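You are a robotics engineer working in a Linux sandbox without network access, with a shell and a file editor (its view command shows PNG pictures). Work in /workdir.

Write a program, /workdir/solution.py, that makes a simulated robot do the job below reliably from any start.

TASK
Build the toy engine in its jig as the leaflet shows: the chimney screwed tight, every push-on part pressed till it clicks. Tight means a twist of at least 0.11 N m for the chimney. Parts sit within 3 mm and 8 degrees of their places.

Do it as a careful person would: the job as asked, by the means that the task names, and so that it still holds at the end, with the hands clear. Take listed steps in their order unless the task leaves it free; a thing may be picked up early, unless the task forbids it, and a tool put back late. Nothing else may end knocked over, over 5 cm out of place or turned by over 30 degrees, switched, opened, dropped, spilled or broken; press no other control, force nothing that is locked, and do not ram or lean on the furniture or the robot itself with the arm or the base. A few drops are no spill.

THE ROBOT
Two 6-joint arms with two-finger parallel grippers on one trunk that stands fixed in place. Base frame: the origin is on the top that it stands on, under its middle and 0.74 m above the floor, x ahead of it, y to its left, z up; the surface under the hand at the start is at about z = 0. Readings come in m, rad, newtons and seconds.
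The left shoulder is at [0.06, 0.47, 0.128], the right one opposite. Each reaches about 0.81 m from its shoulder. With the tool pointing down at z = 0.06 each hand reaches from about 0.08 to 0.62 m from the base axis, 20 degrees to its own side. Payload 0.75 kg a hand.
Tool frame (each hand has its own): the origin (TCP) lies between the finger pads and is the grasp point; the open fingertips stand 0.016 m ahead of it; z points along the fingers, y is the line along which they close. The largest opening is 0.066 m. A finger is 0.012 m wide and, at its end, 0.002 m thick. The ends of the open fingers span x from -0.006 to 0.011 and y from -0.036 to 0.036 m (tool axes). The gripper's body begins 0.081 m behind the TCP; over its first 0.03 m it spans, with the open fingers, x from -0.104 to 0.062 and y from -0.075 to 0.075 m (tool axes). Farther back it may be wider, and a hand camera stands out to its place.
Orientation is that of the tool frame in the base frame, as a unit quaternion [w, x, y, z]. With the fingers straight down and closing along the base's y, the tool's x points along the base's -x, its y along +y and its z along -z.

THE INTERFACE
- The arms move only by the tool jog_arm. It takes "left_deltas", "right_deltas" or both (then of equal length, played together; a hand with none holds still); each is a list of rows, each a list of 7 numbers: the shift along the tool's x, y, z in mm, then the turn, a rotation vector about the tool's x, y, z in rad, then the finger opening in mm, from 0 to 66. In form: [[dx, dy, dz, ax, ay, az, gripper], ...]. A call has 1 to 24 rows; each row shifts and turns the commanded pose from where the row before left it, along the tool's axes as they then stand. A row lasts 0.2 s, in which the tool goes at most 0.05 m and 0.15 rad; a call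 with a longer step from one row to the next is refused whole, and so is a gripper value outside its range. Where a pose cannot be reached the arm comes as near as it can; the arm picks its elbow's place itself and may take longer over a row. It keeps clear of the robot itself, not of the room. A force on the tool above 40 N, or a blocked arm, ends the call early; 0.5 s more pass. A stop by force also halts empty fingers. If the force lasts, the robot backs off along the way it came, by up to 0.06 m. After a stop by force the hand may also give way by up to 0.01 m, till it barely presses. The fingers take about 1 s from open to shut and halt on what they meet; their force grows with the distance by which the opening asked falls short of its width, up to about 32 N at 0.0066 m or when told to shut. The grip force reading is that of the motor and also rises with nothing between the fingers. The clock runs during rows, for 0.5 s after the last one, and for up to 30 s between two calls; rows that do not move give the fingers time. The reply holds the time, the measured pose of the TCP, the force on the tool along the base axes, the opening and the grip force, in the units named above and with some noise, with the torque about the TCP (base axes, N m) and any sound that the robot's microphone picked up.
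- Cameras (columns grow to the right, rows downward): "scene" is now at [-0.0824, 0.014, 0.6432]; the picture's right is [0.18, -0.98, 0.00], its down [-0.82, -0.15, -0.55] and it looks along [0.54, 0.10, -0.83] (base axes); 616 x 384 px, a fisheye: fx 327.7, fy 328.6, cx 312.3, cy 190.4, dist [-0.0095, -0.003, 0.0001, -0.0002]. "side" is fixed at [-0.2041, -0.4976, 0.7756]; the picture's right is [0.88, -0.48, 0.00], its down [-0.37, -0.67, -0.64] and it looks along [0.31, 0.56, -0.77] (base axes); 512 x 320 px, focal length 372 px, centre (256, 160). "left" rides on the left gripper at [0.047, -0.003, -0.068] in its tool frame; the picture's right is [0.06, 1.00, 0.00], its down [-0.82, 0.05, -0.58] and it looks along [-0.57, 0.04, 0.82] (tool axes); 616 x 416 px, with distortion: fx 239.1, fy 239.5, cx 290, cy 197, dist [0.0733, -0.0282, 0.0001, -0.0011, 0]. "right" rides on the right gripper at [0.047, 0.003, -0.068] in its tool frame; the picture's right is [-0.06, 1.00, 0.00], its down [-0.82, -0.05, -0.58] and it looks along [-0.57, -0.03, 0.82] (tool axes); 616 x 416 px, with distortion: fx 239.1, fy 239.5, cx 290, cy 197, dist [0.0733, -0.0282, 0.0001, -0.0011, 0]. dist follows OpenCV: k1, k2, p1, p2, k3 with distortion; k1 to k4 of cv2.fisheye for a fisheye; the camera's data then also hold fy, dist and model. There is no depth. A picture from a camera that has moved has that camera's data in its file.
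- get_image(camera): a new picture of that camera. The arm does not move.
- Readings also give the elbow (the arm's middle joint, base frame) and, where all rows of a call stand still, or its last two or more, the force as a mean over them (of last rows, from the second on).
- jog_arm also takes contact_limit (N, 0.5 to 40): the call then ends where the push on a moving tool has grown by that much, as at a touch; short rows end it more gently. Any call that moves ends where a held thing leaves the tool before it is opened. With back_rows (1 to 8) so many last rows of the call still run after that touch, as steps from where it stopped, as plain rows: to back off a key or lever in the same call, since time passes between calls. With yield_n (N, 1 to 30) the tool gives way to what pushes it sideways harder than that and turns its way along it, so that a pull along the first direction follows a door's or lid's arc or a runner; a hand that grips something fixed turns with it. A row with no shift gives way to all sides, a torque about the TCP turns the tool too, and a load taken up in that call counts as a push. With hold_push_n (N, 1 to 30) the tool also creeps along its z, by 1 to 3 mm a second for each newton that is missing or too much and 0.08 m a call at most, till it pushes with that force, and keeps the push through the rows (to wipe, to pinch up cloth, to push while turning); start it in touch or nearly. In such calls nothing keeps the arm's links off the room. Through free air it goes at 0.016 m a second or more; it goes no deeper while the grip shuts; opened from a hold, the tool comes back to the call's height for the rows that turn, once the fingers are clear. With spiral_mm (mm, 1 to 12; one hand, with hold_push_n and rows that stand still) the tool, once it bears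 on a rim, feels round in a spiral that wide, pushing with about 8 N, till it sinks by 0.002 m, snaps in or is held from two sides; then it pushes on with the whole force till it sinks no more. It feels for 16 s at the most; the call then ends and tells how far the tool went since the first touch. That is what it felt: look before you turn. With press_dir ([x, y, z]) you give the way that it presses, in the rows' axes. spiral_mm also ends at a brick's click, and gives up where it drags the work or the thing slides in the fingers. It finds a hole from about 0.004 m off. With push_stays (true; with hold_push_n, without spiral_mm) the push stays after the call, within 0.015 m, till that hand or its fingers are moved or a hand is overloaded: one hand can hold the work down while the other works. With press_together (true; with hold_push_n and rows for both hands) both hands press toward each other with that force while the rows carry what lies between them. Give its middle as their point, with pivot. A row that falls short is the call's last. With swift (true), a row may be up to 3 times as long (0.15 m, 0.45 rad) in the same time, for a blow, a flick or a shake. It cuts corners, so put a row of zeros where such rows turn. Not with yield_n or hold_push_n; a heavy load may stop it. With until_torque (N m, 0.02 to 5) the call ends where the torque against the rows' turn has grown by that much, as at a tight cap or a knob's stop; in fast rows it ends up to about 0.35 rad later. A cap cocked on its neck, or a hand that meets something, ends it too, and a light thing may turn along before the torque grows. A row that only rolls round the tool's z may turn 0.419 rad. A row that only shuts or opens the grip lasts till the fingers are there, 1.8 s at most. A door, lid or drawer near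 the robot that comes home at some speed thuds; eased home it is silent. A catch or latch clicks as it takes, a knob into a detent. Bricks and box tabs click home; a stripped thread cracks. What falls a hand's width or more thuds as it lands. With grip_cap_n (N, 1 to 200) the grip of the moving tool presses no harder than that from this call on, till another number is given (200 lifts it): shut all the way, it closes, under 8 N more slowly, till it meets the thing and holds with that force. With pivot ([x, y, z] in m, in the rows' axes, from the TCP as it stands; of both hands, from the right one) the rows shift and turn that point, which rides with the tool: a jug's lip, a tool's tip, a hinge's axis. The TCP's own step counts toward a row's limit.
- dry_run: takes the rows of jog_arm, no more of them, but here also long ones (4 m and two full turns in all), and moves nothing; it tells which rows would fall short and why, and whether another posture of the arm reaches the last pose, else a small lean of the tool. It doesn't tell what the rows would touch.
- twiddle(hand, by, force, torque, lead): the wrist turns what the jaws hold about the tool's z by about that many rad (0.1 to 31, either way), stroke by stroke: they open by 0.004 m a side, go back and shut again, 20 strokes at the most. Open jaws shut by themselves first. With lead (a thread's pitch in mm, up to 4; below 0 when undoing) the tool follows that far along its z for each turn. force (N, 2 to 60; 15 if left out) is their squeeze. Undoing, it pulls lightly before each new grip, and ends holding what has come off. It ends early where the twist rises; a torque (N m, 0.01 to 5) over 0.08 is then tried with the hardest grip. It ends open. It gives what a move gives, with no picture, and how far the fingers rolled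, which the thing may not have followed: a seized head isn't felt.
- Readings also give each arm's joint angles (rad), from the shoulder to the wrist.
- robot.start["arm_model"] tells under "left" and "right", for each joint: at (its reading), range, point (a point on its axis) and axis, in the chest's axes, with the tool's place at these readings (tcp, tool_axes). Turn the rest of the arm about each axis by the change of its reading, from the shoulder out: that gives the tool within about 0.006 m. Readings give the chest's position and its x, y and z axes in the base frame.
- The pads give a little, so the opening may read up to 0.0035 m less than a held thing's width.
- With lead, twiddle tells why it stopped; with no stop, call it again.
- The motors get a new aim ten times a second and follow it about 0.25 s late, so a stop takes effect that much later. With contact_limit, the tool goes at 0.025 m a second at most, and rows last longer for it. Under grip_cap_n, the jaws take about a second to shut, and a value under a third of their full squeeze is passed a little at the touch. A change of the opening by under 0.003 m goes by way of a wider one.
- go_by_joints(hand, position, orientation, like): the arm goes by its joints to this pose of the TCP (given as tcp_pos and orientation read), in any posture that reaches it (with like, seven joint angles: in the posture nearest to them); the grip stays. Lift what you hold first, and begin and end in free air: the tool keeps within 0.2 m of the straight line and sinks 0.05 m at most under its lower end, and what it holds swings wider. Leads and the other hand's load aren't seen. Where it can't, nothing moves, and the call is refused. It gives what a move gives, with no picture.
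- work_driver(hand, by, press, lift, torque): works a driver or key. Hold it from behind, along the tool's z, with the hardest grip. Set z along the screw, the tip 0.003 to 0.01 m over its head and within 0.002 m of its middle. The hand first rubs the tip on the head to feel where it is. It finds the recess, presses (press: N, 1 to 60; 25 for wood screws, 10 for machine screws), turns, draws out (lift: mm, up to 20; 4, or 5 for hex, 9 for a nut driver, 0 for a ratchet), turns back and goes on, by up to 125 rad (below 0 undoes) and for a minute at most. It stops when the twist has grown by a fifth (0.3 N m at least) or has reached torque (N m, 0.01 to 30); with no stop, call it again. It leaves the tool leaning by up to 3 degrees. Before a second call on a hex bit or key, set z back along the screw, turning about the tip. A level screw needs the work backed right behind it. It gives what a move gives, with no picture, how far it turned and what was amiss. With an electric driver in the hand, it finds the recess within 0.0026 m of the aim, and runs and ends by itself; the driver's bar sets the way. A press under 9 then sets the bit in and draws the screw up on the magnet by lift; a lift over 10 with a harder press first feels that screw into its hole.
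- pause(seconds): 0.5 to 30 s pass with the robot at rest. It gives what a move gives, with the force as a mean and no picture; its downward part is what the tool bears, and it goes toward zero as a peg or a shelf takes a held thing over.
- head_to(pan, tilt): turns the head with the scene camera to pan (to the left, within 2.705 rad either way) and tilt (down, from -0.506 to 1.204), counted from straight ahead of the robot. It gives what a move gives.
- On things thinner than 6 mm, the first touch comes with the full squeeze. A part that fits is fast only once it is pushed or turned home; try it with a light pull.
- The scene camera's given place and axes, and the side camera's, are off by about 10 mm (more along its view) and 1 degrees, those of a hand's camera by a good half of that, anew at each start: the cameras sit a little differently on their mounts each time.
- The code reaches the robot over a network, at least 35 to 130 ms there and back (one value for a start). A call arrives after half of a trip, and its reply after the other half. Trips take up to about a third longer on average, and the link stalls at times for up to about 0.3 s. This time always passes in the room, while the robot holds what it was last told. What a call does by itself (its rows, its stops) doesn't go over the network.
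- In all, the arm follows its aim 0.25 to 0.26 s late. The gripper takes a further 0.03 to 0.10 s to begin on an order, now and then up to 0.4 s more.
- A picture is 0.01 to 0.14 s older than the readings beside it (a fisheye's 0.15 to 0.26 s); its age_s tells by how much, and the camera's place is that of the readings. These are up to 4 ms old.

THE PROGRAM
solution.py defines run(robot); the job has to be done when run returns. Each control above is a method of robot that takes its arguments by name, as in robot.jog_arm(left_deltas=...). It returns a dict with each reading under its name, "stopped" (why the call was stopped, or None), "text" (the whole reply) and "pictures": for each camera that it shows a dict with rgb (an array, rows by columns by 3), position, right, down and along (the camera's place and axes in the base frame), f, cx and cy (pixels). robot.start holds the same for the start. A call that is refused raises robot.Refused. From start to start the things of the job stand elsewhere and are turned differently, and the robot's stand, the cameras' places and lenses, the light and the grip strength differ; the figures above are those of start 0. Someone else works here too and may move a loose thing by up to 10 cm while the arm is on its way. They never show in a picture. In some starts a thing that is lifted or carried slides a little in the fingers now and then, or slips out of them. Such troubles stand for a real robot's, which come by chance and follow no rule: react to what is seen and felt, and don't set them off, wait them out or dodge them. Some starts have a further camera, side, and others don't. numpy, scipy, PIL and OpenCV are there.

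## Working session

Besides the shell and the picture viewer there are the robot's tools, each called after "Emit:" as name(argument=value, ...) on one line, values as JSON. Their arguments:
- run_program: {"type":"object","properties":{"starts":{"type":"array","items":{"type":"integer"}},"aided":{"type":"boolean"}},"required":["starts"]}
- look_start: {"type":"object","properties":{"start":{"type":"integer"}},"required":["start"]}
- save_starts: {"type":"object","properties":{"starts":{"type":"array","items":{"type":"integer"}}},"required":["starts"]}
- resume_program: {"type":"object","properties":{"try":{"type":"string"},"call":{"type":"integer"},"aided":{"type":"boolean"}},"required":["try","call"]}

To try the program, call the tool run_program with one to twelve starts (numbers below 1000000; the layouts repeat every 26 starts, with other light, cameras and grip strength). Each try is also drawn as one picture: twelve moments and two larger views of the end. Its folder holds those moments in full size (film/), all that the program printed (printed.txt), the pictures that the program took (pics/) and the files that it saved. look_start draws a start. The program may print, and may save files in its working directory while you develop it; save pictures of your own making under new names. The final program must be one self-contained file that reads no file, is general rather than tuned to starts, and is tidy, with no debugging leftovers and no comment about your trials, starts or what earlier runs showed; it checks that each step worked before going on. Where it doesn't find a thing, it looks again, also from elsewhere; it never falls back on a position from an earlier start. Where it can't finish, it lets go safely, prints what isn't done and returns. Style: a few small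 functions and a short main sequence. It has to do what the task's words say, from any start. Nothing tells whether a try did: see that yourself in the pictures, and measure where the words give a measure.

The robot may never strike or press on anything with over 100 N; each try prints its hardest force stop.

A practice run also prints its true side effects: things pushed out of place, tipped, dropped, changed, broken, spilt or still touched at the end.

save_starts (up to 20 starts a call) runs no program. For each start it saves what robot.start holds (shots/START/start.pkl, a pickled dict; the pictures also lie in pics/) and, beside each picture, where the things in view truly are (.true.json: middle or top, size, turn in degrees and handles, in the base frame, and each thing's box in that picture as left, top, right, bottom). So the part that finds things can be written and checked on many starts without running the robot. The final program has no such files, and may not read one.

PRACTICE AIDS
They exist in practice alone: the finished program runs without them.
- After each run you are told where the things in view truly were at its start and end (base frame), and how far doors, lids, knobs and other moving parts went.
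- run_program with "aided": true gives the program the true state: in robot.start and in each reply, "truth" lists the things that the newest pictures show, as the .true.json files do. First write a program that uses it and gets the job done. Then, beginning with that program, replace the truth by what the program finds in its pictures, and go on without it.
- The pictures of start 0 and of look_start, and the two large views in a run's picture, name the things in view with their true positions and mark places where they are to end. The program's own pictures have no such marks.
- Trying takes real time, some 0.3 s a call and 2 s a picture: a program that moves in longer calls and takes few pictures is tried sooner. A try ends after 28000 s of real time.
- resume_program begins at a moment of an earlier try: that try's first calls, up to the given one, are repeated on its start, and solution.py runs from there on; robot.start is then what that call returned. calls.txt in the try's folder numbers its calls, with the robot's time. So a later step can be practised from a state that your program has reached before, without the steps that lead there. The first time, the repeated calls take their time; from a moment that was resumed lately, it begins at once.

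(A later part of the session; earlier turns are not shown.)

```bash
cd /workdir && ls -la . src dev runs && cat src/a_geometry.py
```

```text
.:
total 40
drwxr-xr-x  8 agent agent 4096 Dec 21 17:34 .
drwxr-xr-x 22 root  root  4096 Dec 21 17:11 ..
drwxr-xr-x  3 agent agent 4096 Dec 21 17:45 dev
drwxr-xr-x  2 agent agent 4096 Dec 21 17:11 pics
drwxr-xr-x 10 agent agent 4096 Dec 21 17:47 runs
drwxr-xr-x 28 agent agent 4096 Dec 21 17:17 shots
-rw-r--r--  1 agent agent 1777 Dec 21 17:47 solution.py
drwxr-xr-x  2 agent agent 4096 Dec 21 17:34 src
drwxr-xr-x  3 agent agent 4096 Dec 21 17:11 start0

dev:
total 274124
drwxr-xr-x 3 agent agent      4096 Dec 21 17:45 .
drwxr-xr-x 8 agent agent      4096 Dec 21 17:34 ..
drwxr-xr-x 2 agent agent      4096 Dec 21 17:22 __pycache__
-rw-r--r-- 1 agent agent 280605610 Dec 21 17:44 ba.pkl
-rw-r--r-- 1 agent agent      5426 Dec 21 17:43 ba.py
-rw-r--r-- 1 agent agent      1287 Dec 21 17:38 ba1.py
-rw-r--r-- 1 agent agent       687 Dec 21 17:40 ba2.py
-rw-r--r-- 1 agent agent       858 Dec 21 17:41 ba3.py
-rw-r--r-- 1 agent agent       482 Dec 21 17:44 ba4.py
-rw-r--r-- 1 agent agent      2119 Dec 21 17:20 base0.py
-rw-r--r-- 1 agent agent      8985 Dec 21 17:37 fing.pkl
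-rw-r--r-- 1 agent agent      3810 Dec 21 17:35 fing.py
-rw-r--r-- 1 agent agent      1013 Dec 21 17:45 kin.py
-rw-r--r-- 1 agent agent      1413 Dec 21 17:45 kin2.py
-rw-r--r-- 1 agent agent      1375 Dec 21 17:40 lib.py
-rw-r--r-- 1 agent agent      7359 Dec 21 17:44 models_p.py
-rw-r--r-- 1 agent agent       338 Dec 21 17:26 sheet.py
-rw-r--r-- 1 agent agent       526 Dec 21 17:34 t1.py
-rw-r--r-- 1 agent agent       333 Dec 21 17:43 t2.py

runs:
total 40
drwxr-xr-x 10 agent agent 4096 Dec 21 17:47 .
drwxr-xr-x  8 agent agent 4096 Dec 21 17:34 ..
drwxr-xr-x  3 agent agent 4096 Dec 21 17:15 002_start1
drwxr-xr-x  4 agent agent 4096 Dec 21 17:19 004_start0
drwxr-xr-x  4 agent agent 4096 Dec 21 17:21 005_start0
drwxr-xr-x  4 agent agent 4096 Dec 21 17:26 006_start0
drwxr-xr-x  4 agent agent 4096 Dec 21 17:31 007_start1
drwxr-xr-x  4 agent agent 4096 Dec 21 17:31 007_start2
drwxr-xr-x  4 agent agent 4096 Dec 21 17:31 007_start3
drwxr-xr-x  4 agent agent 4096 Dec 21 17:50 008_start3

src:
total 28
drwxr-xr-x 2 agent agent 4096 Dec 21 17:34 .
drwxr-xr-x 8 agent agent 4096 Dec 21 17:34 ..
-rw-r--r-- 1 agent agent 5090 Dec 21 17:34 a_geometry.py
-rw-r--r-- 1 agent agent 9096 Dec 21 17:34 c_vision.py
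import cv2
import numpy as np
from scipy.spatial import ConvexHull
from scipy.spatial.transform import Rotation

DEG = np.pi / 180
X, Y, Z = np.eye(3)


# ---------------------------------------------------------------- poses (4 x 4, mm and rad)

def pose(shift=(0, 0, 0), turn=(0, 0, 0)):
    T = np.eye(4)
    T[:3, :3] = Rotation.from_rotvec(turn).as_matrix()
    T[:3, 3] = shift
    return T


def flat(x, y, z=0.0, yaw=0.0):
    return pose((x, y, z), (0, 0, yaw))


def step(six):
    return pose(six[:3], six[3:])


def unstep(T):
    return np.r_[T[:3, 3], Rotation.from_matrix(T[:3, :3]).as_rotvec()]


def inv(T):
    return np.linalg.inv(T)


def carry(T, points):
    return np.asarray(points) @ T[:3, :3].T + T[:3, 3]


def yaw_of(T):
    return np.arctan2(T[1, 0], T[0, 0])


def wrap(angle):
    return (angle + np.pi) % (2 * np.pi) - np.pi


def norm(v):
    return np.linalg.norm(v, axis=-1)


def unit(v):
    return v / (norm(v)[..., None] + 1e-12)


def adjoint(T):
    """Takes a small step in the frame T to the same step in the frame that T is given in."""
    R = T[:3, :3]
    return np.block([[R, np.cross(T[:3, 3], R.T).T], [np.zeros((3, 3)), R]])


def spread(mm, degrees):
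    """Covariance of a small step with these deviations along and about the three axes."""
    return np.diag(np.r_[np.broadcast_to(mm, 3), np.broadcast_to(degrees, 3) * DEG] ** 2)


# ---------------------------------------------------------------- shapes: unions of convex solids

def box(colour, x, y, z):
    return colour, np.array([(a, b, c) for a in x for b in y for c in z], float)


def prism(colour, axis, outline, ends):
    """A convex outline in the other two axes, drawn out along the given one."""
    return colour, np.array([np.insert(np.array(p, float), axis, e) for e in ends for p in outline])


def lathe(colour, axis, middle, *rings, sides=32):
    """A convex solid of revolution from rings given as (radius, place along the axis)."""
    turn = np.arange(sides) * 2 * np.pi / sides
    circle = np.c_[np.cos(turn), np.sin(turn)]
    return colour, np.vstack([np.insert(middle + r * circle, axis, at, axis=1) for r, at in rings])


def mirrored(axis, *solids):
    flip = 1 - 2 * np.eye(3)[axis]
    return [*solids, *[(colour, points * flip) for colour, points in solids]]


class Shape:
    """Convex solids, with sample points along the edges that may show in a picture."""

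    def __init__(self, solids, pitch=1.5):
        self.solids, rows, first = [], [], 0
        for colour, points in solids:
            hull = ConvexHull(points)
            middle = (points.min(0) + points.max(0)) / 2
            planes = np.unique(hull.equations.round(5), axis=0)
            self.solids.append((colour, planes, middle, norm(points - middle).max()))
            for i, (corners, beside) in enumerate(zip(hull.simplices, hull.neighbors)):
                for k, j in enumerate(beside):
                    faces = hull.equations[[i, j], :3]
                    if j > i and faces[0] @ faces[1] < 0.9999:
                        a, b = corners[k - 1], corners[k - 2]
                        count = max(1, round(norm(points[a] - points[b]) / pitch))
                        rows += [(first + a, first + b, (n + 0.5) / count, *faces.ravel()) for n in range(count)]
            first += len(points)
        rows = np.array(rows)
        self.corners = np.vstack([points for _, points in solids])
        self.ends, self.share = rows[:, :2].astype(int), rows[:, 2:3]
        a, b = self.corners[self.ends.T]
        self.points, self.along = a + self.share * (b - a), unit(b - a)
        self.faces = rows[:, 3:].reshape(-1, 2, 3)
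        self.sharp = (self.faces[:, 0] * self.faces[:, 1]).sum(1) < np.cos(33 * DEG)

    def facing(self, eye):
        """Indices of the samples on creases that face the eye, or on the outline seen from it."""
        front = (np.einsum('nfk,nk->nf', self.faces, eye - self.points) > 0).sum(1)
        return np.flatnonzero((front == 1) | ((front == 2) & self.sharp))


def cast(things, rays):
    """Range, colour and normal of what each ray from the camera meets first among (shape, pose) things."""
    reach, colours, normals = np.full(len(rays), 1e4), np.zeros((len(rays), 3)), np.zeros((len(rays), 3))
    for shape, T in things:
        eye, local = inv(T)[:3, 3], rays @ T[:3, :3]
        for colour, planes, middle, radius in shape.solids:
            near = np.flatnonzero(norm(middle - eye) ** 2 - np.maximum(local @ (middle - eye), 0) ** 2 < radius ** 2)
            if len(near):
                slope = local[near] @ planes[:, :3].T
                t = -(planes[:, :3] @ eye + planes[:, 3]) / np.where(slope == 0, 1e-12, slope)
                entries = np.where(slope < 0, t, -1e9)
                entry = entries.max(1)
                hit = (entry > 0) & (entry < np.where(slope >= 0, t, 1e9).min(1)) & (entry < reach[near])
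                reach[near[hit]], colours[near[hit]] = entry[hit], colour
                normals[near[hit]] = planes[entries[hit].argmax(1), :3] @ T[:3, :3].T
    return reach, colours, normals
```

```bash
cd /workdir && cat src/c_vision.py && cat dev/models_p.py dev/lib.py dev/base0.py && cat solution.py
```

```text
# ---------------------------------------------------------------- fitting shapes to pictures

def tint(rgb):
    """Two shares of hue that shading hardly changes, and a little of the brightness."""
    r, g, b = np.moveaxis(np.asarray(rgb, np.float32), -1, 0)
    total = r + g + b + 30
    return np.stack([(r - g) / total, ((r + g) / 2 - b) / total, 0.1 * np.log(np.maximum(total, 10))], -1)


def sample(image, pixels):
    pixels = pixels.astype(np.float32)
    return cv2.remap(image, pixels[..., 0], pixels[..., 1], cv2.INTER_LINEAR, borderMode=cv2.BORDER_REPLICATE)


class View:
    """A picture with its lens. Points are given in the camera's frame."""

    def __init__(self, picture):
        self.rgb = picture['rgb'].astype(np.float32)
        self.size = np.array(self.rgb.shape[1::-1])
        self.focal = np.array([picture['f'], picture.get('fy', picture['f'])])
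        self.centre = np.array([picture['cx'], picture['cy']]) + PIXEL_ORIGIN
        self.dist = np.array(picture.get('dist', np.zeros(5)), float)
        self.fisheye = picture.get('model') == 'fisheye'
        self.given = pose(np.array(picture['position']) * 1000)
        axes = np.c_[picture['right'], picture['down'], picture['along']]
        self.given[:3, :3] = Rotation.from_matrix(axes).as_matrix()

    def project(self, points):
        depth = np.maximum(points[..., 2], 1e-3)
        x, y = points[..., 0] / depth, points[..., 1] / depth
        square, k = x * x + y * y, self.dist
        if self.fisheye:
            radius = np.sqrt(square) + 1e-9
            angle = np.arctan(radius)
            scale = angle * np.polyval([*k[3::-1], 1], angle ** 2) / radius
            u, v = x * scale, y * scale
        else:
            square = np.minimum(square, 3.0)
            scale = 1 + k[0] * square + k[1] * square ** 2
            u = x * scale + 2 * k[2] * x * y + k[3] * (square + 2 * x * x)
            v = y * scale + 2 * k[3] * x * y + k[2] * (square + 2 * y * y)
        return np.stack([u, v], -1) * self.focal + self.centre

    def shows(self, points, margin=4):
        pixels = self.project(points)
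        return (points[..., 2] > 10) & ((pixels > margin) & (pixels < self.size - 1 - margin)).all(-1)


class Edges:
    """The visible edge samples of a rigid group of (shape, pose in the group) at the pose T before the camera."""

    def __init__(self, view, group, T, others=(), most=700):
        found = []
        for member, (shape, inside) in enumerate(group):
            index = shape.facing(inv(T @ inside)[:3, 3])
            found.append(np.c_[carry(inside, shape.points[index]), shape.along[index] @ inside[:3, :3].T,
                               np.full(len(index), member), index])
        found = np.vstack(found)
        found = found[view.shows(carry(T, found[:, :3]))]
        found = found[np.random.default_rng(0).permutation(len(found))[:3 * most]]
        points = carry(T, found[:, :3])
        rays, along = unit(points), found[:, 3:6] @ T[:3, :3].T
        aside = unit(np.cross(rays, along)) * 1.5 / view.focal[0]
        things = [(shape, T @ inside) for shape, inside in group] + list(others)
        met = cast(things, unit(np.vstack([rays, rays - aside, rays + aside])))
        reach, colours, normals = (a.reshape(3, len(rays), *a.shape[1:]) for a in met)
        colours[reach > 9e3] = TABLE
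        change = tint(colours[2]) - tint(colours[1])
        real = (norm(change) > 0.01) | (norm(normals[2] - normals[1]) > 0.5) | (abs(reach[2] - reach[1]) > 4)
        clear = (reach[0] > norm(points) - 0.4) & (reach[1:].min(0) > norm(points) - 5)
        keep = np.flatnonzero(real & clear & (norm(np.cross(rays, along)) > 0.2))[:most]
        self.view, self.points, self.along = view, found[keep, :3], found[keep, 3:6]
        self.member, self.index = found[keep, 6:].astype(int).T
        self.change, self.sides = change[keep], colours[1:, keep]
        self.place(T)

    def place(self, T):
        """Works out each sample's pixel, its normal there and how a small step of the group moves it."""
        points = carry(T, self.points)
        self.pixels = self.view.project(points)
        slopes = np.stack([self.view.project(points + 0.01 * axis) - self.pixels for axis in T[:3, :3].T], -1) / 0.01
        tangent = unit(np.einsum('nij,nj->ni', slopes, self.along))
        self.normal = np.c_[-tangent[:, 1], tangent[:, 0]]
        self.flow = np.concatenate([slopes, np.cross(self.points[:, None], slopes)], -1)
        self.slope = np.einsum('ni,nij->nj', self.normal, self.flow)

    def likeness(self, before, after):
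        """How well a change of colour across each edge agrees with the expected one, from 0 to 1."""
        size = norm(self.change)[:, None]
        agreed = np.einsum('nkc,nc->nk', tint(after) - tint(before), self.change) / (0.25 * size ** 2 + 1e-9)
        return np.where(size > 0.03, np.clip(agreed, 0, 1), 1)

    def match(self, width):
        """For each sample, how far along its normal the picture's edge lies (pixels), and how clear it is."""
        steps = np.arange(-np.ceil(2.5 * width) - 2, np.ceil(2.5 * width) + 2.1, 0.5)
        line = self.pixels[:, None] + steps[:, None] * self.normal[:, None]
        tangent = self.normal[:, None, ::-1] * (1, -1)
        colour = sum(sample(self.view.rgb, line + t * tangent) for t in (-1.3, 0, 1.3)) / 3
        jump = norm(colour[:, 4:-2] - colour[:, 2:-4]) + 0.5 * norm(colour[:, 5:-1] - colour[:, 1:-5])
        contrast = jump / (colour[:, 3:-3].sum(-1) / 3 + 40) * self.likeness(colour[:, :-6], colour[:, 6:])
        left, middle, right = jump[:, :-2], jump[:, 1:-1], jump[:, 2:]
        clearness = ((middle >= left) & (middle > right)) * (contrast ** 2 / (contrast ** 2 + 0.2 ** 2))[:, 1:-1]
        best = np.arange(len(line)), (clearness * np.exp(-0.5 * (steps[4:-4] / width) ** 2)).argmax(1)
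        fine = 0.25 * (right - left)[best] / np.maximum((2 * middle - left - right)[best], 1e-6)
        return steps[4:-4][best[1]] + np.clip(fine, -0.25, 0.25), clearness[best]

    def score(self, moves, blur):
        """How well the picture, blurred, shows these edges after each of many small steps of the group."""
        few = slice(0, 250)
        pixels = self.pixels[few, None] + np.einsum('nij,kj->nki', self.flow[few], moves)
        image = cv2.GaussianBlur(tint(self.view.rgb), (0, 0), 0.7 * blur)
        aside = blur * self.normal[few, None]
        seen = sample(image, pixels + aside) - sample(image, pixels - aside)
        size = norm(self.change[few])[:, None]
        agreed = np.einsum('nkc,nc->nk', seen, self.change[few]) / (size ** 2 + 1e-9)
        return np.where(size > 0.03, np.tanh(2 * agreed), 0.4 * np.tanh(norm(seen) / 0.03)).mean(0)


def search(edges, doubt):
    """The small step of the group, within the covariance doubt, after which its edges show best."""
    random = np.random.default_rng(1)
    root = np.linalg.cholesky(doubt)
    moves = 1.3 * random.standard_normal((1500, 6))
    gain, axes = np.linalg.eigh(root.T @ edges.slope.T @ edges.slope @ root / len(edges.slope))
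    for blur in (3.0, 3.0, 2.0, 1.5, 1.0):
        merit = edges.score(moves @ root.T, blur) - 0.004 * (moves ** 2).sum(1)
        best = moves[np.argsort(-merit)[:30]]
        jitter = np.minimum(0.5 * blur / np.sqrt(gain + 1e-9), 0.4) * random.standard_normal((570, 6)) @ axes.T
        moves = np.vstack([best, np.repeat(best, 19, 0) + jitter])
    return root @ best[0]


class Fit:
    """The pose of a group before the camera, from a guess with the covariance doubt in the group's frame."""

    def __init__(self, view, group, guess, doubt, others=(), wide=True):
        self.pose, self.quality, self.count, self.doubt = guess, 0.0, 0, doubt
        self.sureness, firm = np.zeros((6, 6)), np.linalg.inv(doubt)
        edges = Edges(view, group, guess, others)
        if len(edges.points) >= 15 and wide:
            self.pose = guess @ step(search(edges, doubt))
        for widths in ((3, 2.5, 2), (1.5, 1.2, 1, 1)):
            edges = Edges(view, group, self.pose, others)
            if len(edges.points) < 15:
                return
            for width in widths:
                edges.place(self.pose)
                offset, clearness = edges.match(width)
                move, off_guess = np.zeros(6), unstep(inv(guess) @ self.pose)
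                for _ in range(4):
                    miss = offset - edges.slope @ move
                    weight = clearness / (1 + (miss / (0.5 * width)) ** 2) ** 2
                    self.sureness = (edges.slope.T * weight) @ edges.slope / EDGE_NOISE ** 2
                    pull = edges.slope.T @ (weight * offset) / EDGE_NOISE ** 2
                    move = np.linalg.solve(self.sureness + firm, pull - firm @ off_guess)
                self.pose = self.pose @ step(move)
        self.edges, self.hits, self.count = edges, clearness * np.exp(-0.5 * miss ** 2), len(miss)
        self.telling = np.where(norm(edges.change) > 0.03, 1, 0.2)
        self.quality = np.average(self.hits, weights=self.telling)
        self.doubt = np.linalg.inv(self.sureness + firm)
# parameterised models for calibration
from a_geometry import *
TABLE=(105,138,168); WOOD=(222,200,135); GREY=(120,120,120); RED=(215,55,55); GREEN=(55,145,70); BLACK=(55,55,58)
YELLOW=(235,190,50); WHITE=(235,232,230); BLUE=(35,70,150); STEEL=(170,170,170); BRASS=(190,150,50); DARK=(35,35,35)
class P(dict):
    def __call__(s,k,v): return s.setdefault(k,float(v))
def finger(p):
    z0=-40
    return [(DARK,np.array([(x,y,z) for z,xs,t in ((16,(p('x0',-6),p('x1',6)),p('t',2)),(z0,(p('X0',-14),p('X1',14)),p('T',20))) for x in xs for y in (p('y0',0),t)]))]
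def jig(p):
    L,W,h=p('L',110),p('W',38),p('h',5); b=p('bed',16); H=p('H',28); ix,iy=p('ix',85.5),p('iy',20.5); t=p('t',6); c=p('c',2.5); cz=p('cz',4); l=p('l',71); g=p('g',5); bw=p('bw',17)
    oy=p('oy',27); wall=lambda i,t=t:[(i,h),(i+t,h),(i+t,H),(i+c,H),(i,H-cz)]
    S=[box(WOOD,(-L,L),(-W,W),(0,h)),box(WOOD,(-ix,ix),(-bw,bw),(h,b)),prism(WOOD,1,wall(ix),(-oy,oy))]
    S+=mirrored(1,prism(WOOD,1,[(-a,z) for a,z in wall(ix)],(g,oy)))
    S+=[prism(RED,2,[(p('ax0',96),-p('ay',7)),(p('ax0',96),p('ay',7)),(p('ax1',107),0)],(h,h+.1))]
    S+=mirrored(0,*mirrored(1,prism(WOOD,0,wall(iy,oy-iy),(l,ix)),lathe(STEEL,2,(p('sx',102),p('sy',30)),(p('sr',3.5),h),(p('sr',3.5),h+p('sh',1)),sides=16)))
    return S
def chassis(p):
    L,W,H,t,f=p('L',85),p('W',20),p('H',23),p('t',3),p('f',2.5)
    ax=[p('a0',-38),p('a1',4),p('a2',46)]; s,c,cz=p('s',2.3),p('c',2.5),p('cz',3)
    S=[box(GREY,(-L,L-t),(-W,W),(0,f)),box(GREY,(-L,-L+t),(-W,W),(f,H)),box(RED,(L-p('rt',3),L),(-W,W),(0,H))]
    ends=[-L+t]+[a+d for a in ax for d in (-s,s)]+[L-p('rt',3)]
    S+=mirrored(1,box(GREY,(-L+t,L-t),(W-t,W),(f,p('az',8))))
    for i in range(4):
        a,b=ends[2*i:2*i+2]
        S+=mirrored(1,prism(GREY,1,[(a,p('az',8)),(b,p('az',8)),(b,H-cz),(b-c*(i<3),H),(a+c*(i>0),H),(a,H-cz)],(W-t,W)))
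    S+=[box(GREY,(-98,-L),(-3,3),(p('k0',3),p('k1',6))),box(GREY,(-98,-95),(-3,3),(p('k1',6),p('k2',13)))]
    S+=[box(GREY,(-80,-54),(-10,10),(f,p('mz',8))),box(GREY,(p('m0',-54),p('m1',-52)),(-9,9),(f,p('mh',12))),box(GREY,(-82.5,p('m2',-80.5)),(-9,9),(f,p('mh2',17)))]
    S+=mirrored(1,box(GREY,(-80,p('m3',-75)),(p('my',10.7),p('my1',12.5)),(f,p('mh3',16.5))))
    S+=[box(GREY,(p('e0',-25.3),p('e1',-23.7)),(-6.5,6.5),(f,23)),box(RED,(p('e2',30),p('e3',32)),(-6.5,6.5),(22,23)),box(BLACK,(p('e2',30),p('e3',32)),(-6.5,6.5),(f,22)),box(BRASS,(p('e4',28.5),p('e2',30)),(-3.5,3.5),(p('ez0',13),p('ez1',21)))]
    for a in (p('u0',-15),p('u1',21.3)): S+=[box(GREY,(a-3.2,a+3.2),(-7.5,7.5),(f,p('uz',9.5)))]+mirrored(1,box(GREY,(a-3.2,a+3.2),(p('uy',8),p('uy1',10)),(f,p('uh',19))))
    wx,wi,wo,wh=p('wx',65),p('wi',11.7),p('wo',13.2),p('wh',12.5)
    S+=[box(GREY,(wx+s*wi,wx+s*wo),(-10.5,10.5),(f,wh)) for s in (-1,1)]+mirrored(1,box(GREY,(wx-9,wx+9),(wi,wo),(f,wh)))
    return S
def wheelset(p,col=RED):
    o,i,r,R,ft=p('o',28.5),p('i',21.5),p('r',17),p('R',18.5),p('ft',1.5)
    S=mirrored(1,lathe(col,1,(0,0),(r,i+ft),(r,o)),lathe(col,1,(0,0),(R,i),(R,i+ft)))
    return S
def geared(p): return wheelset(p,BLACK)+[lathe(WHITE,1,(0,0),(p('gr',5.5),-p('gw',3)),(p('gr',5.5),p('gw',3)),sides=16)]
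def rack(p):
    L,W,h=p('L',80),p('W',36),p('h',4)
    return [box(WOOD,(-L,L),(-W,W),(0,h))]+mirrored(0,lathe(STEEL,2,(p('sx',73),0),(p('sr',3.5),h),(p('sr',3.5),h+1),sides=16))
def motor(p):
    w,h,a,b=p('w',10),p('h',7.5),p('a',6),p('b',3.5); x0,x1,x2=p('x0',-23.5),p('x1',-19),p('x2',2)
    o=[(sy*y,7.5+sz*z) for y,z in ((w,b),(a,h)) for sy in (-1,1) for sz in (-1,1)]
    return [prism(RED,0,o,(x0,x1)),prism(STEEL,0,o,(x1,x2)),lathe(WHITE,0,(0,7.5),(p('wr',3),p('w0',9)),(p('wr',3),p('w1',23.5)),sides=16)]
def weight(p):
    w=p('w',11); return [box(GREY,(-w,w),(-w,w),(0,p('h',22)))]
def cell(p):
    r=p('r',7); return [lathe(GREEN,0,(0,7),(r,p('x0',-25)),(r,p('x1',14))),lathe(STEEL,0,(0,7),(r,p('x1',14)),(r,p('x2',24)))]
def footplate(p):
    L,W,z0,z1=p('L',85),p('W',29),p('z0',10),p('z1',13); c=p('c',2); ph=p('ph',4)
    def pad(x0,x1,y): return (RED,np.array([(x,s*(y-d),z) for z,d in ((z1,0),(z1+ph,c)) for x in (x0+d,x1-d) for s in (-1,1)]))
    S=[box(RED,(-L,L),(-W,W),(z0,z1)),box(RED,(p('sk0',-80),p('sk1',80)),(-p('skw',17),p('skw',17)),(0,z0)),pad(p('b0',-81),p('b1',-64),p('bw',20)),pad(p('c0',-57),p('c1',-25),p('cw',22))]
    S+=[lathe(RED,2,(p('p1',0),0),(p('pr',2.5),z1),(p('pr',2.5),z1+p('p1h',8)),sides=16),lathe(RED,2,(p('p2',76),0),(p('p2r',2.5),z1),(p('p2r',2.5),z1+p('p2h',7)),sides=16)]
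    S+=[lathe(STEEL,2,(p('sx',55),0),(p('sr',2.5),z1),(p('sr',2.5),p('sh',69)),sides=16)]
    return S
def boiler(p):
    r,zc=p('r',18),p('zc',21); x0,x1,x2=p('x0',-44),p('x1',18),p('x2',43)
    S=[lathe(GREEN,0,(0,zc),(r,x0),(r,x1)),lathe(BLACK,0,(0,zc),(p('r2',18),x1),(p('r2',18),x2)),box(GREEN,(p('bx0',-44),p('bx1',43)),(-p('bw',12),p('bw',12)),(0,p('bh',8)))]
    for k,x in (('n0',-39),('n1',-19),('n2',10)):
        S+=[lathe(BRASS,0,(0,zc),(r+0.2,p(k,x)-p('nw',0.8)),(r+0.2,p(k,x)+p('nw',0.8)))]
    dx,cx=p('dx',-6),p('cx',30); dz,cz=p('dz',41),p('cz',41)
    S+=[lathe(GREEN,2,(dx,0),(p('dr',9),30),(p('dr',9),dz)),lathe(GREEN,2,(dx,0),(p('pr',2.5),dz),(p('pr',2.5),p('pz',48)),sides=16)]
    S+=[lathe(BLACK,2,(cx,0),(p('cr',9),30),(p('cr',9),cz)),lathe((10,20,10),2,(cx,0),(p('hr',3.5),cz-1),(p('hr',3.5),cz+.02),sides=16)]
    return S
def chimney(p):
    H=p('H',29); R=p('R',11.5)
    return [lathe(BLACK,2,(0,0),(p('fr',10),0),(p('fr',10),p('fh',3))),lathe(BLACK,2,(0,0),(p('r',8.5),p('fh',3)),(p('r',8.5),p('z1',21))),lathe(BLACK,2,(0,0),(p('r',8.5),p('z1',21)),(R,p('z2',25)),(R,H)),lathe((10,10,10),2,(0,0),(p('hr',8),H-1),(p('hr',8),H+.02))]
def dome(p):
    r=p('r',9.5); return [lathe(YELLOW,2,(0,0),(r,0),(r,p('z1',11)),(p('r2',8),p('z2',15)),(p('r3',4.5),p('z3',17.5)),(0.5,p('H',18)))]
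def lamp(p):
    a,b=p('a',5.5),p('b',7); return [box(WHITE,(-a,a),(-b,b),(0,p('H',18))),lathe(YELLOW,0,(0,p('lz',11)),(p('lr',4.5),a),(p('lr',4.5),a+p('lt',1)),sides=16)]
def cab(p):
    a,b,H,t=p('a',19),p('b',25),p('H',44),p('t',2.5); w0,w1=p('w0',24),p('w1',37); u,v=p('u',12),p('v',16)
    S=[]
    for z in ((0,w0),(w1,H)): S+=mirrored(0,box(BLUE,(a-t,a),(-b,b),z))+mirrored(1,box(BLUE,(t-a,a-t),(b-t,b),z))
    return S+mirrored(0,*mirrored(1,box(BLUE,(a-t,a),(v,b),(w0,w1)),box(BLUE,(u,a-t),(b-t,b),(w0,w1))))
def roof(p):
    a,b,z0,z1,H=p('a',20.5),p('b',27.5),p('z0',6),p('z1',7.5),p('H',14.5)
    o=[(-b,z0),(b,z0)]+[(b*s,z1+(H-z1)*(1-s*s)) for s in np.linspace(-1,1,11)]
    return [prism(WHITE,0,o,(-a,a)),box(WHITE,(-p('pa',15),p('pa',15)),(-p('pb',21),p('pb',21)),(0,z0))]
def bunker(p):
    a,b,H,t=p('a',11.5),p('b',23),p('H',24),p('t',2.5)
    return mirrored(0,box(YELLOW,(a-t,a),(-b,b),(0,H)))+mirrored(1,box(YELLOW,(t-a,a-t),(b-t,b),(0,H)))+[box(DARK,(t-a,a-t),(t-b,b-t),(8,p('cz',20)))]
MODELS=dict(finger=finger,jig=jig,chassis=chassis,wheelset=wheelset,geared=geared,rack=rack,motor=motor,weight=weight,cell=cell,footplate=footplate,boiler=boiler,chimney=chimney,dome=dome,lamp=lamp,cab=cab,roof=roof,bunker=bunker)
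NAMES={'engine chassis':'chassis','geared wheelset':'geared','plain wheelset':'wheelset','engine motor':'motor','ballast weight':'weight','green boiler':'boiler','green cell':'cell','red footplate':'footplate','chimney':'chimney','yellow dome':'dome','headlamp':'lamp','blue cab':'cab','cab roof':'roof','coal bunker':'bunker'}
import sys,pickle,json,os,glob,time
os.environ["OMP_NUM_THREADS"]="1";os.environ["OPENBLAS_NUM_THREADS"]="1"
sys.path[:0]=['/workdir/src','/workdir/dev']
from a_geometry import *
from models_p import *
from sheet import sheet,lab
np.set_printoptions(precision=2,suppress=True,linewidth=200)
PIXEL_ORIGIN=0.0; EDGE_NOISE=1.5
exec(open('/workdir/src/c_vision.py').read())
def tcp_pose(r,h):
    q=r[h+'_orientation']; T=pose(np.array(r[h+'_tcp_pos'])*1000); T[:3,:3]=Rotation.from_quat([*q[1:],q[0]]).as_matrix(); return T
def draw(view,edges_list,s=2,crop=None,gamma=1):
    im=(255*(view.rgb/255)**gamma).astype(np.uint8)[:,:,::-1]
    im=cv2.resize(im,None,fx=s,fy=s,interpolation=cv2.INTER_CUBIC)
    for e in edges_list:
        if len(e.points)==0: continue
        off,cl=e.match(1.0)
        for p,o,c in zip(e.pixels,off,cl):
            col=(0,255,0) if abs(o)<.8 and c>.3 else (255,0,255)
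            q=((p+.5)*s-.5).round().astype(int); cv2.rectangle(im,tuple(q),tuple(q+(s>2.5)),col,-1)
    if crop is not None: x0,x1,y0,y1=(np.array(crop)*s).astype(int); im=im[y0:y1,x0:x1]
    return im
FP=pickle.load(open('/workdir/dev/fing.pkl','rb')); NOM=FP['NOM']
_fs=finger(P(FP['p']))+[box(DARK,(-14,19),(0,60),(-65,-38))]
FSH=[Shape(_fs,1.0),Shape([(c,p*[1,-1,1]) for c,p in _fs],1.0)]
def fingers(g,T=np.eye(4)): return [(FSH[0],T@flat(0,g/2)),(FSH[1],T@flat(0,-g/2))]
import numpy as np, cv2, time, pickle, os
from scipy.spatial.transform import Rotation as Rot
np.set_printoptions(precision=4, suppress=True, linewidth=200)
def pose(r,h):
    q=r[h+'_orientation']; return np.array(r[h+'_tcp_pos']), Rot.from_quat([q[1],q[2],q[3],q[0]]).as_matrix()
def down(yaw=0,pitch=0,roll=0):
    return Rot.from_euler('z',yaw).as_matrix()@Rot.from_euler('y',pitch).as_matrix()@Rot.from_euler('x',roll).as_matrix()@np.diag([-1.,1,-1])
LOG=[]
class Arm:
    def __init__(s,robot,h):
        s.robot=robot;s.h=h;s.p,s.R=pose(robot.start,h);s.g=66;s.last=robot.start
    def move(s,p,R,g=None,**kw):
        if g is not None:s.g=g
        p=np.array(p,float)
        rv=Rot.from_matrix(s.R.T@R).as_rotvec()
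        n=int(max(1,np.ceil(np.linalg.norm(p-s.p)/.04),np.ceil(np.linalg.norm(rv)/.13)))
        rows=[];Rc=s.R
        for i in range(n):
            rows.append([*(Rc.T@(p-s.p)/n*1000),*(rv/n),s.g]);Rc=Rc@Rot.from_rotvec(rv/n).as_matrix()
        t=time.time()
        for i in range(0,n,24):
            r=s.robot.jog_arm(**{s.h+'_deltas':rows[i:i+24]},**kw)
        s.p,s.R=p,R
        pm,Rm=pose(r,s.h)
        e=Rot.from_matrix(Rm@R.T).as_rotvec()
        print('move',s.h,p,'err',((pm-p)*1000).round(1),np.degrees(e).round(1),r['stopped'],'t %.1f'%(time.time()-t), r[s.h+'_wrist_force'])
        extra=[l for l in r['text'].split('\n') if l.split(':')[0] not in r]
        if extra: print(extra)
        if np.linalg.norm(pm-p)>.012 or np.linalg.norm(e)>.05: s.p,s.R=pm,Rm
        s.last=r
        return r
    def look(s,pt,R,dist,dirn=(-0.25,0,0.97),tag=''):
        d=np.array(dirn)/np.linalg.norm(dirn)
        p=np.array(pt)-R@(np.array([0.047,0,-0.068])+d*dist)
        r=s.move(p,R)
        return s.snap(tag)
    def snap(s,tag=''):
        t=time.time()
        r=s.robot.get_image(camera=s.h)
        print('pic',len(LOG),tag,'%.1f'%(time.time()-t))
        LOG.append(dict(tag=tag,hand=s.h,pic=r['pictures'][s.h],truth=r.get('truth'),read={k:v for k,v in s.last.items() if k not in('pictures','truth')}))
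        return r
def save():
    pickle.dump(LOG,open('log.pkl','wb'))
import sys; sys.path.insert(0,'/workdir/dev')
from base0 import *
def run(robot):
    import builtins,io,contextlib
    out=[]
    with contextlib.redirect_stdout(io.StringIO()):
      for h,yaw in (('left',-1.57),('right',1.57)):
        A=Arm(robot,h); sg=1 if h=='left' else -1
        A.move([0.2,0.25*sg,0.2],down(yaw))
        P0=np.array([0.165,0.02,0.08]); R0=down(yaw)
        A.move(P0+[0,0,.03],R0)
        def rows(seq,tag):
            rr=[];p,R=A.p,A.R
            for d in seq:
                p2=P0+np.array(d[:3])/1000;R2=Rot.from_rotvec(np.radians(d[3:])).as_matrix()@R0
                rr.append([*(R.T@(p2-p)*1000),*Rot.from_matrix(R.T@R2).as_rotvec(),66]);p,R=p2,R2
            r=robot.jog_arm(**{h+'_deltas':rr});A.p,A.R=p,R
            out.append(dict(h=h,tag=tag,d=np.array(seq[-1]),p=p,R=R,r={k:v for k,v in r.items() if k not in('pictures','truth')}))
        rows([np.zeros(6)],'in')
        for ax,st in ((0,1),(1,1),(2,1),(5,.3)):
            for k in (1,2,3,4,5,4,3,2,1,0,-1,-2,-3,-2,-1,0):
                rows([np.eye(6)[ax]*k*st],'stair%d'%ax)
        rng=np.random.default_rng(0)
        for mode in range(4):
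            for t in range(4):
                d=rng.standard_normal(6)*[8,8,6,1.5,1.5,1.5]*(1 if t%2==0 else 0)+(-d if t%2 else 0)
                rows([d],'away')
                z=np.zeros(6); a=np.array([3,3,3*0,.8*sg,.8,.8])
                if mode==0: seq=[z]*10
                if mode==1: seq=[z]+[a*(-.75)**k for k in range(8)]+[z]
                if mode==2: seq=[z]+[a*1.5*(-1)**k*(1-k/12) for k in range(12)]+[z]
                if mode==3: seq=[z]+[a*1.2*(-.75)**(k//2) for k in range(14)]+[z]
                rows(seq,'dither%d'%mode)
        A.move([0.2,0.3*sg,0.2],down(yaw))
    pickle.dump(out,open('fr.pkl','wb'))
```

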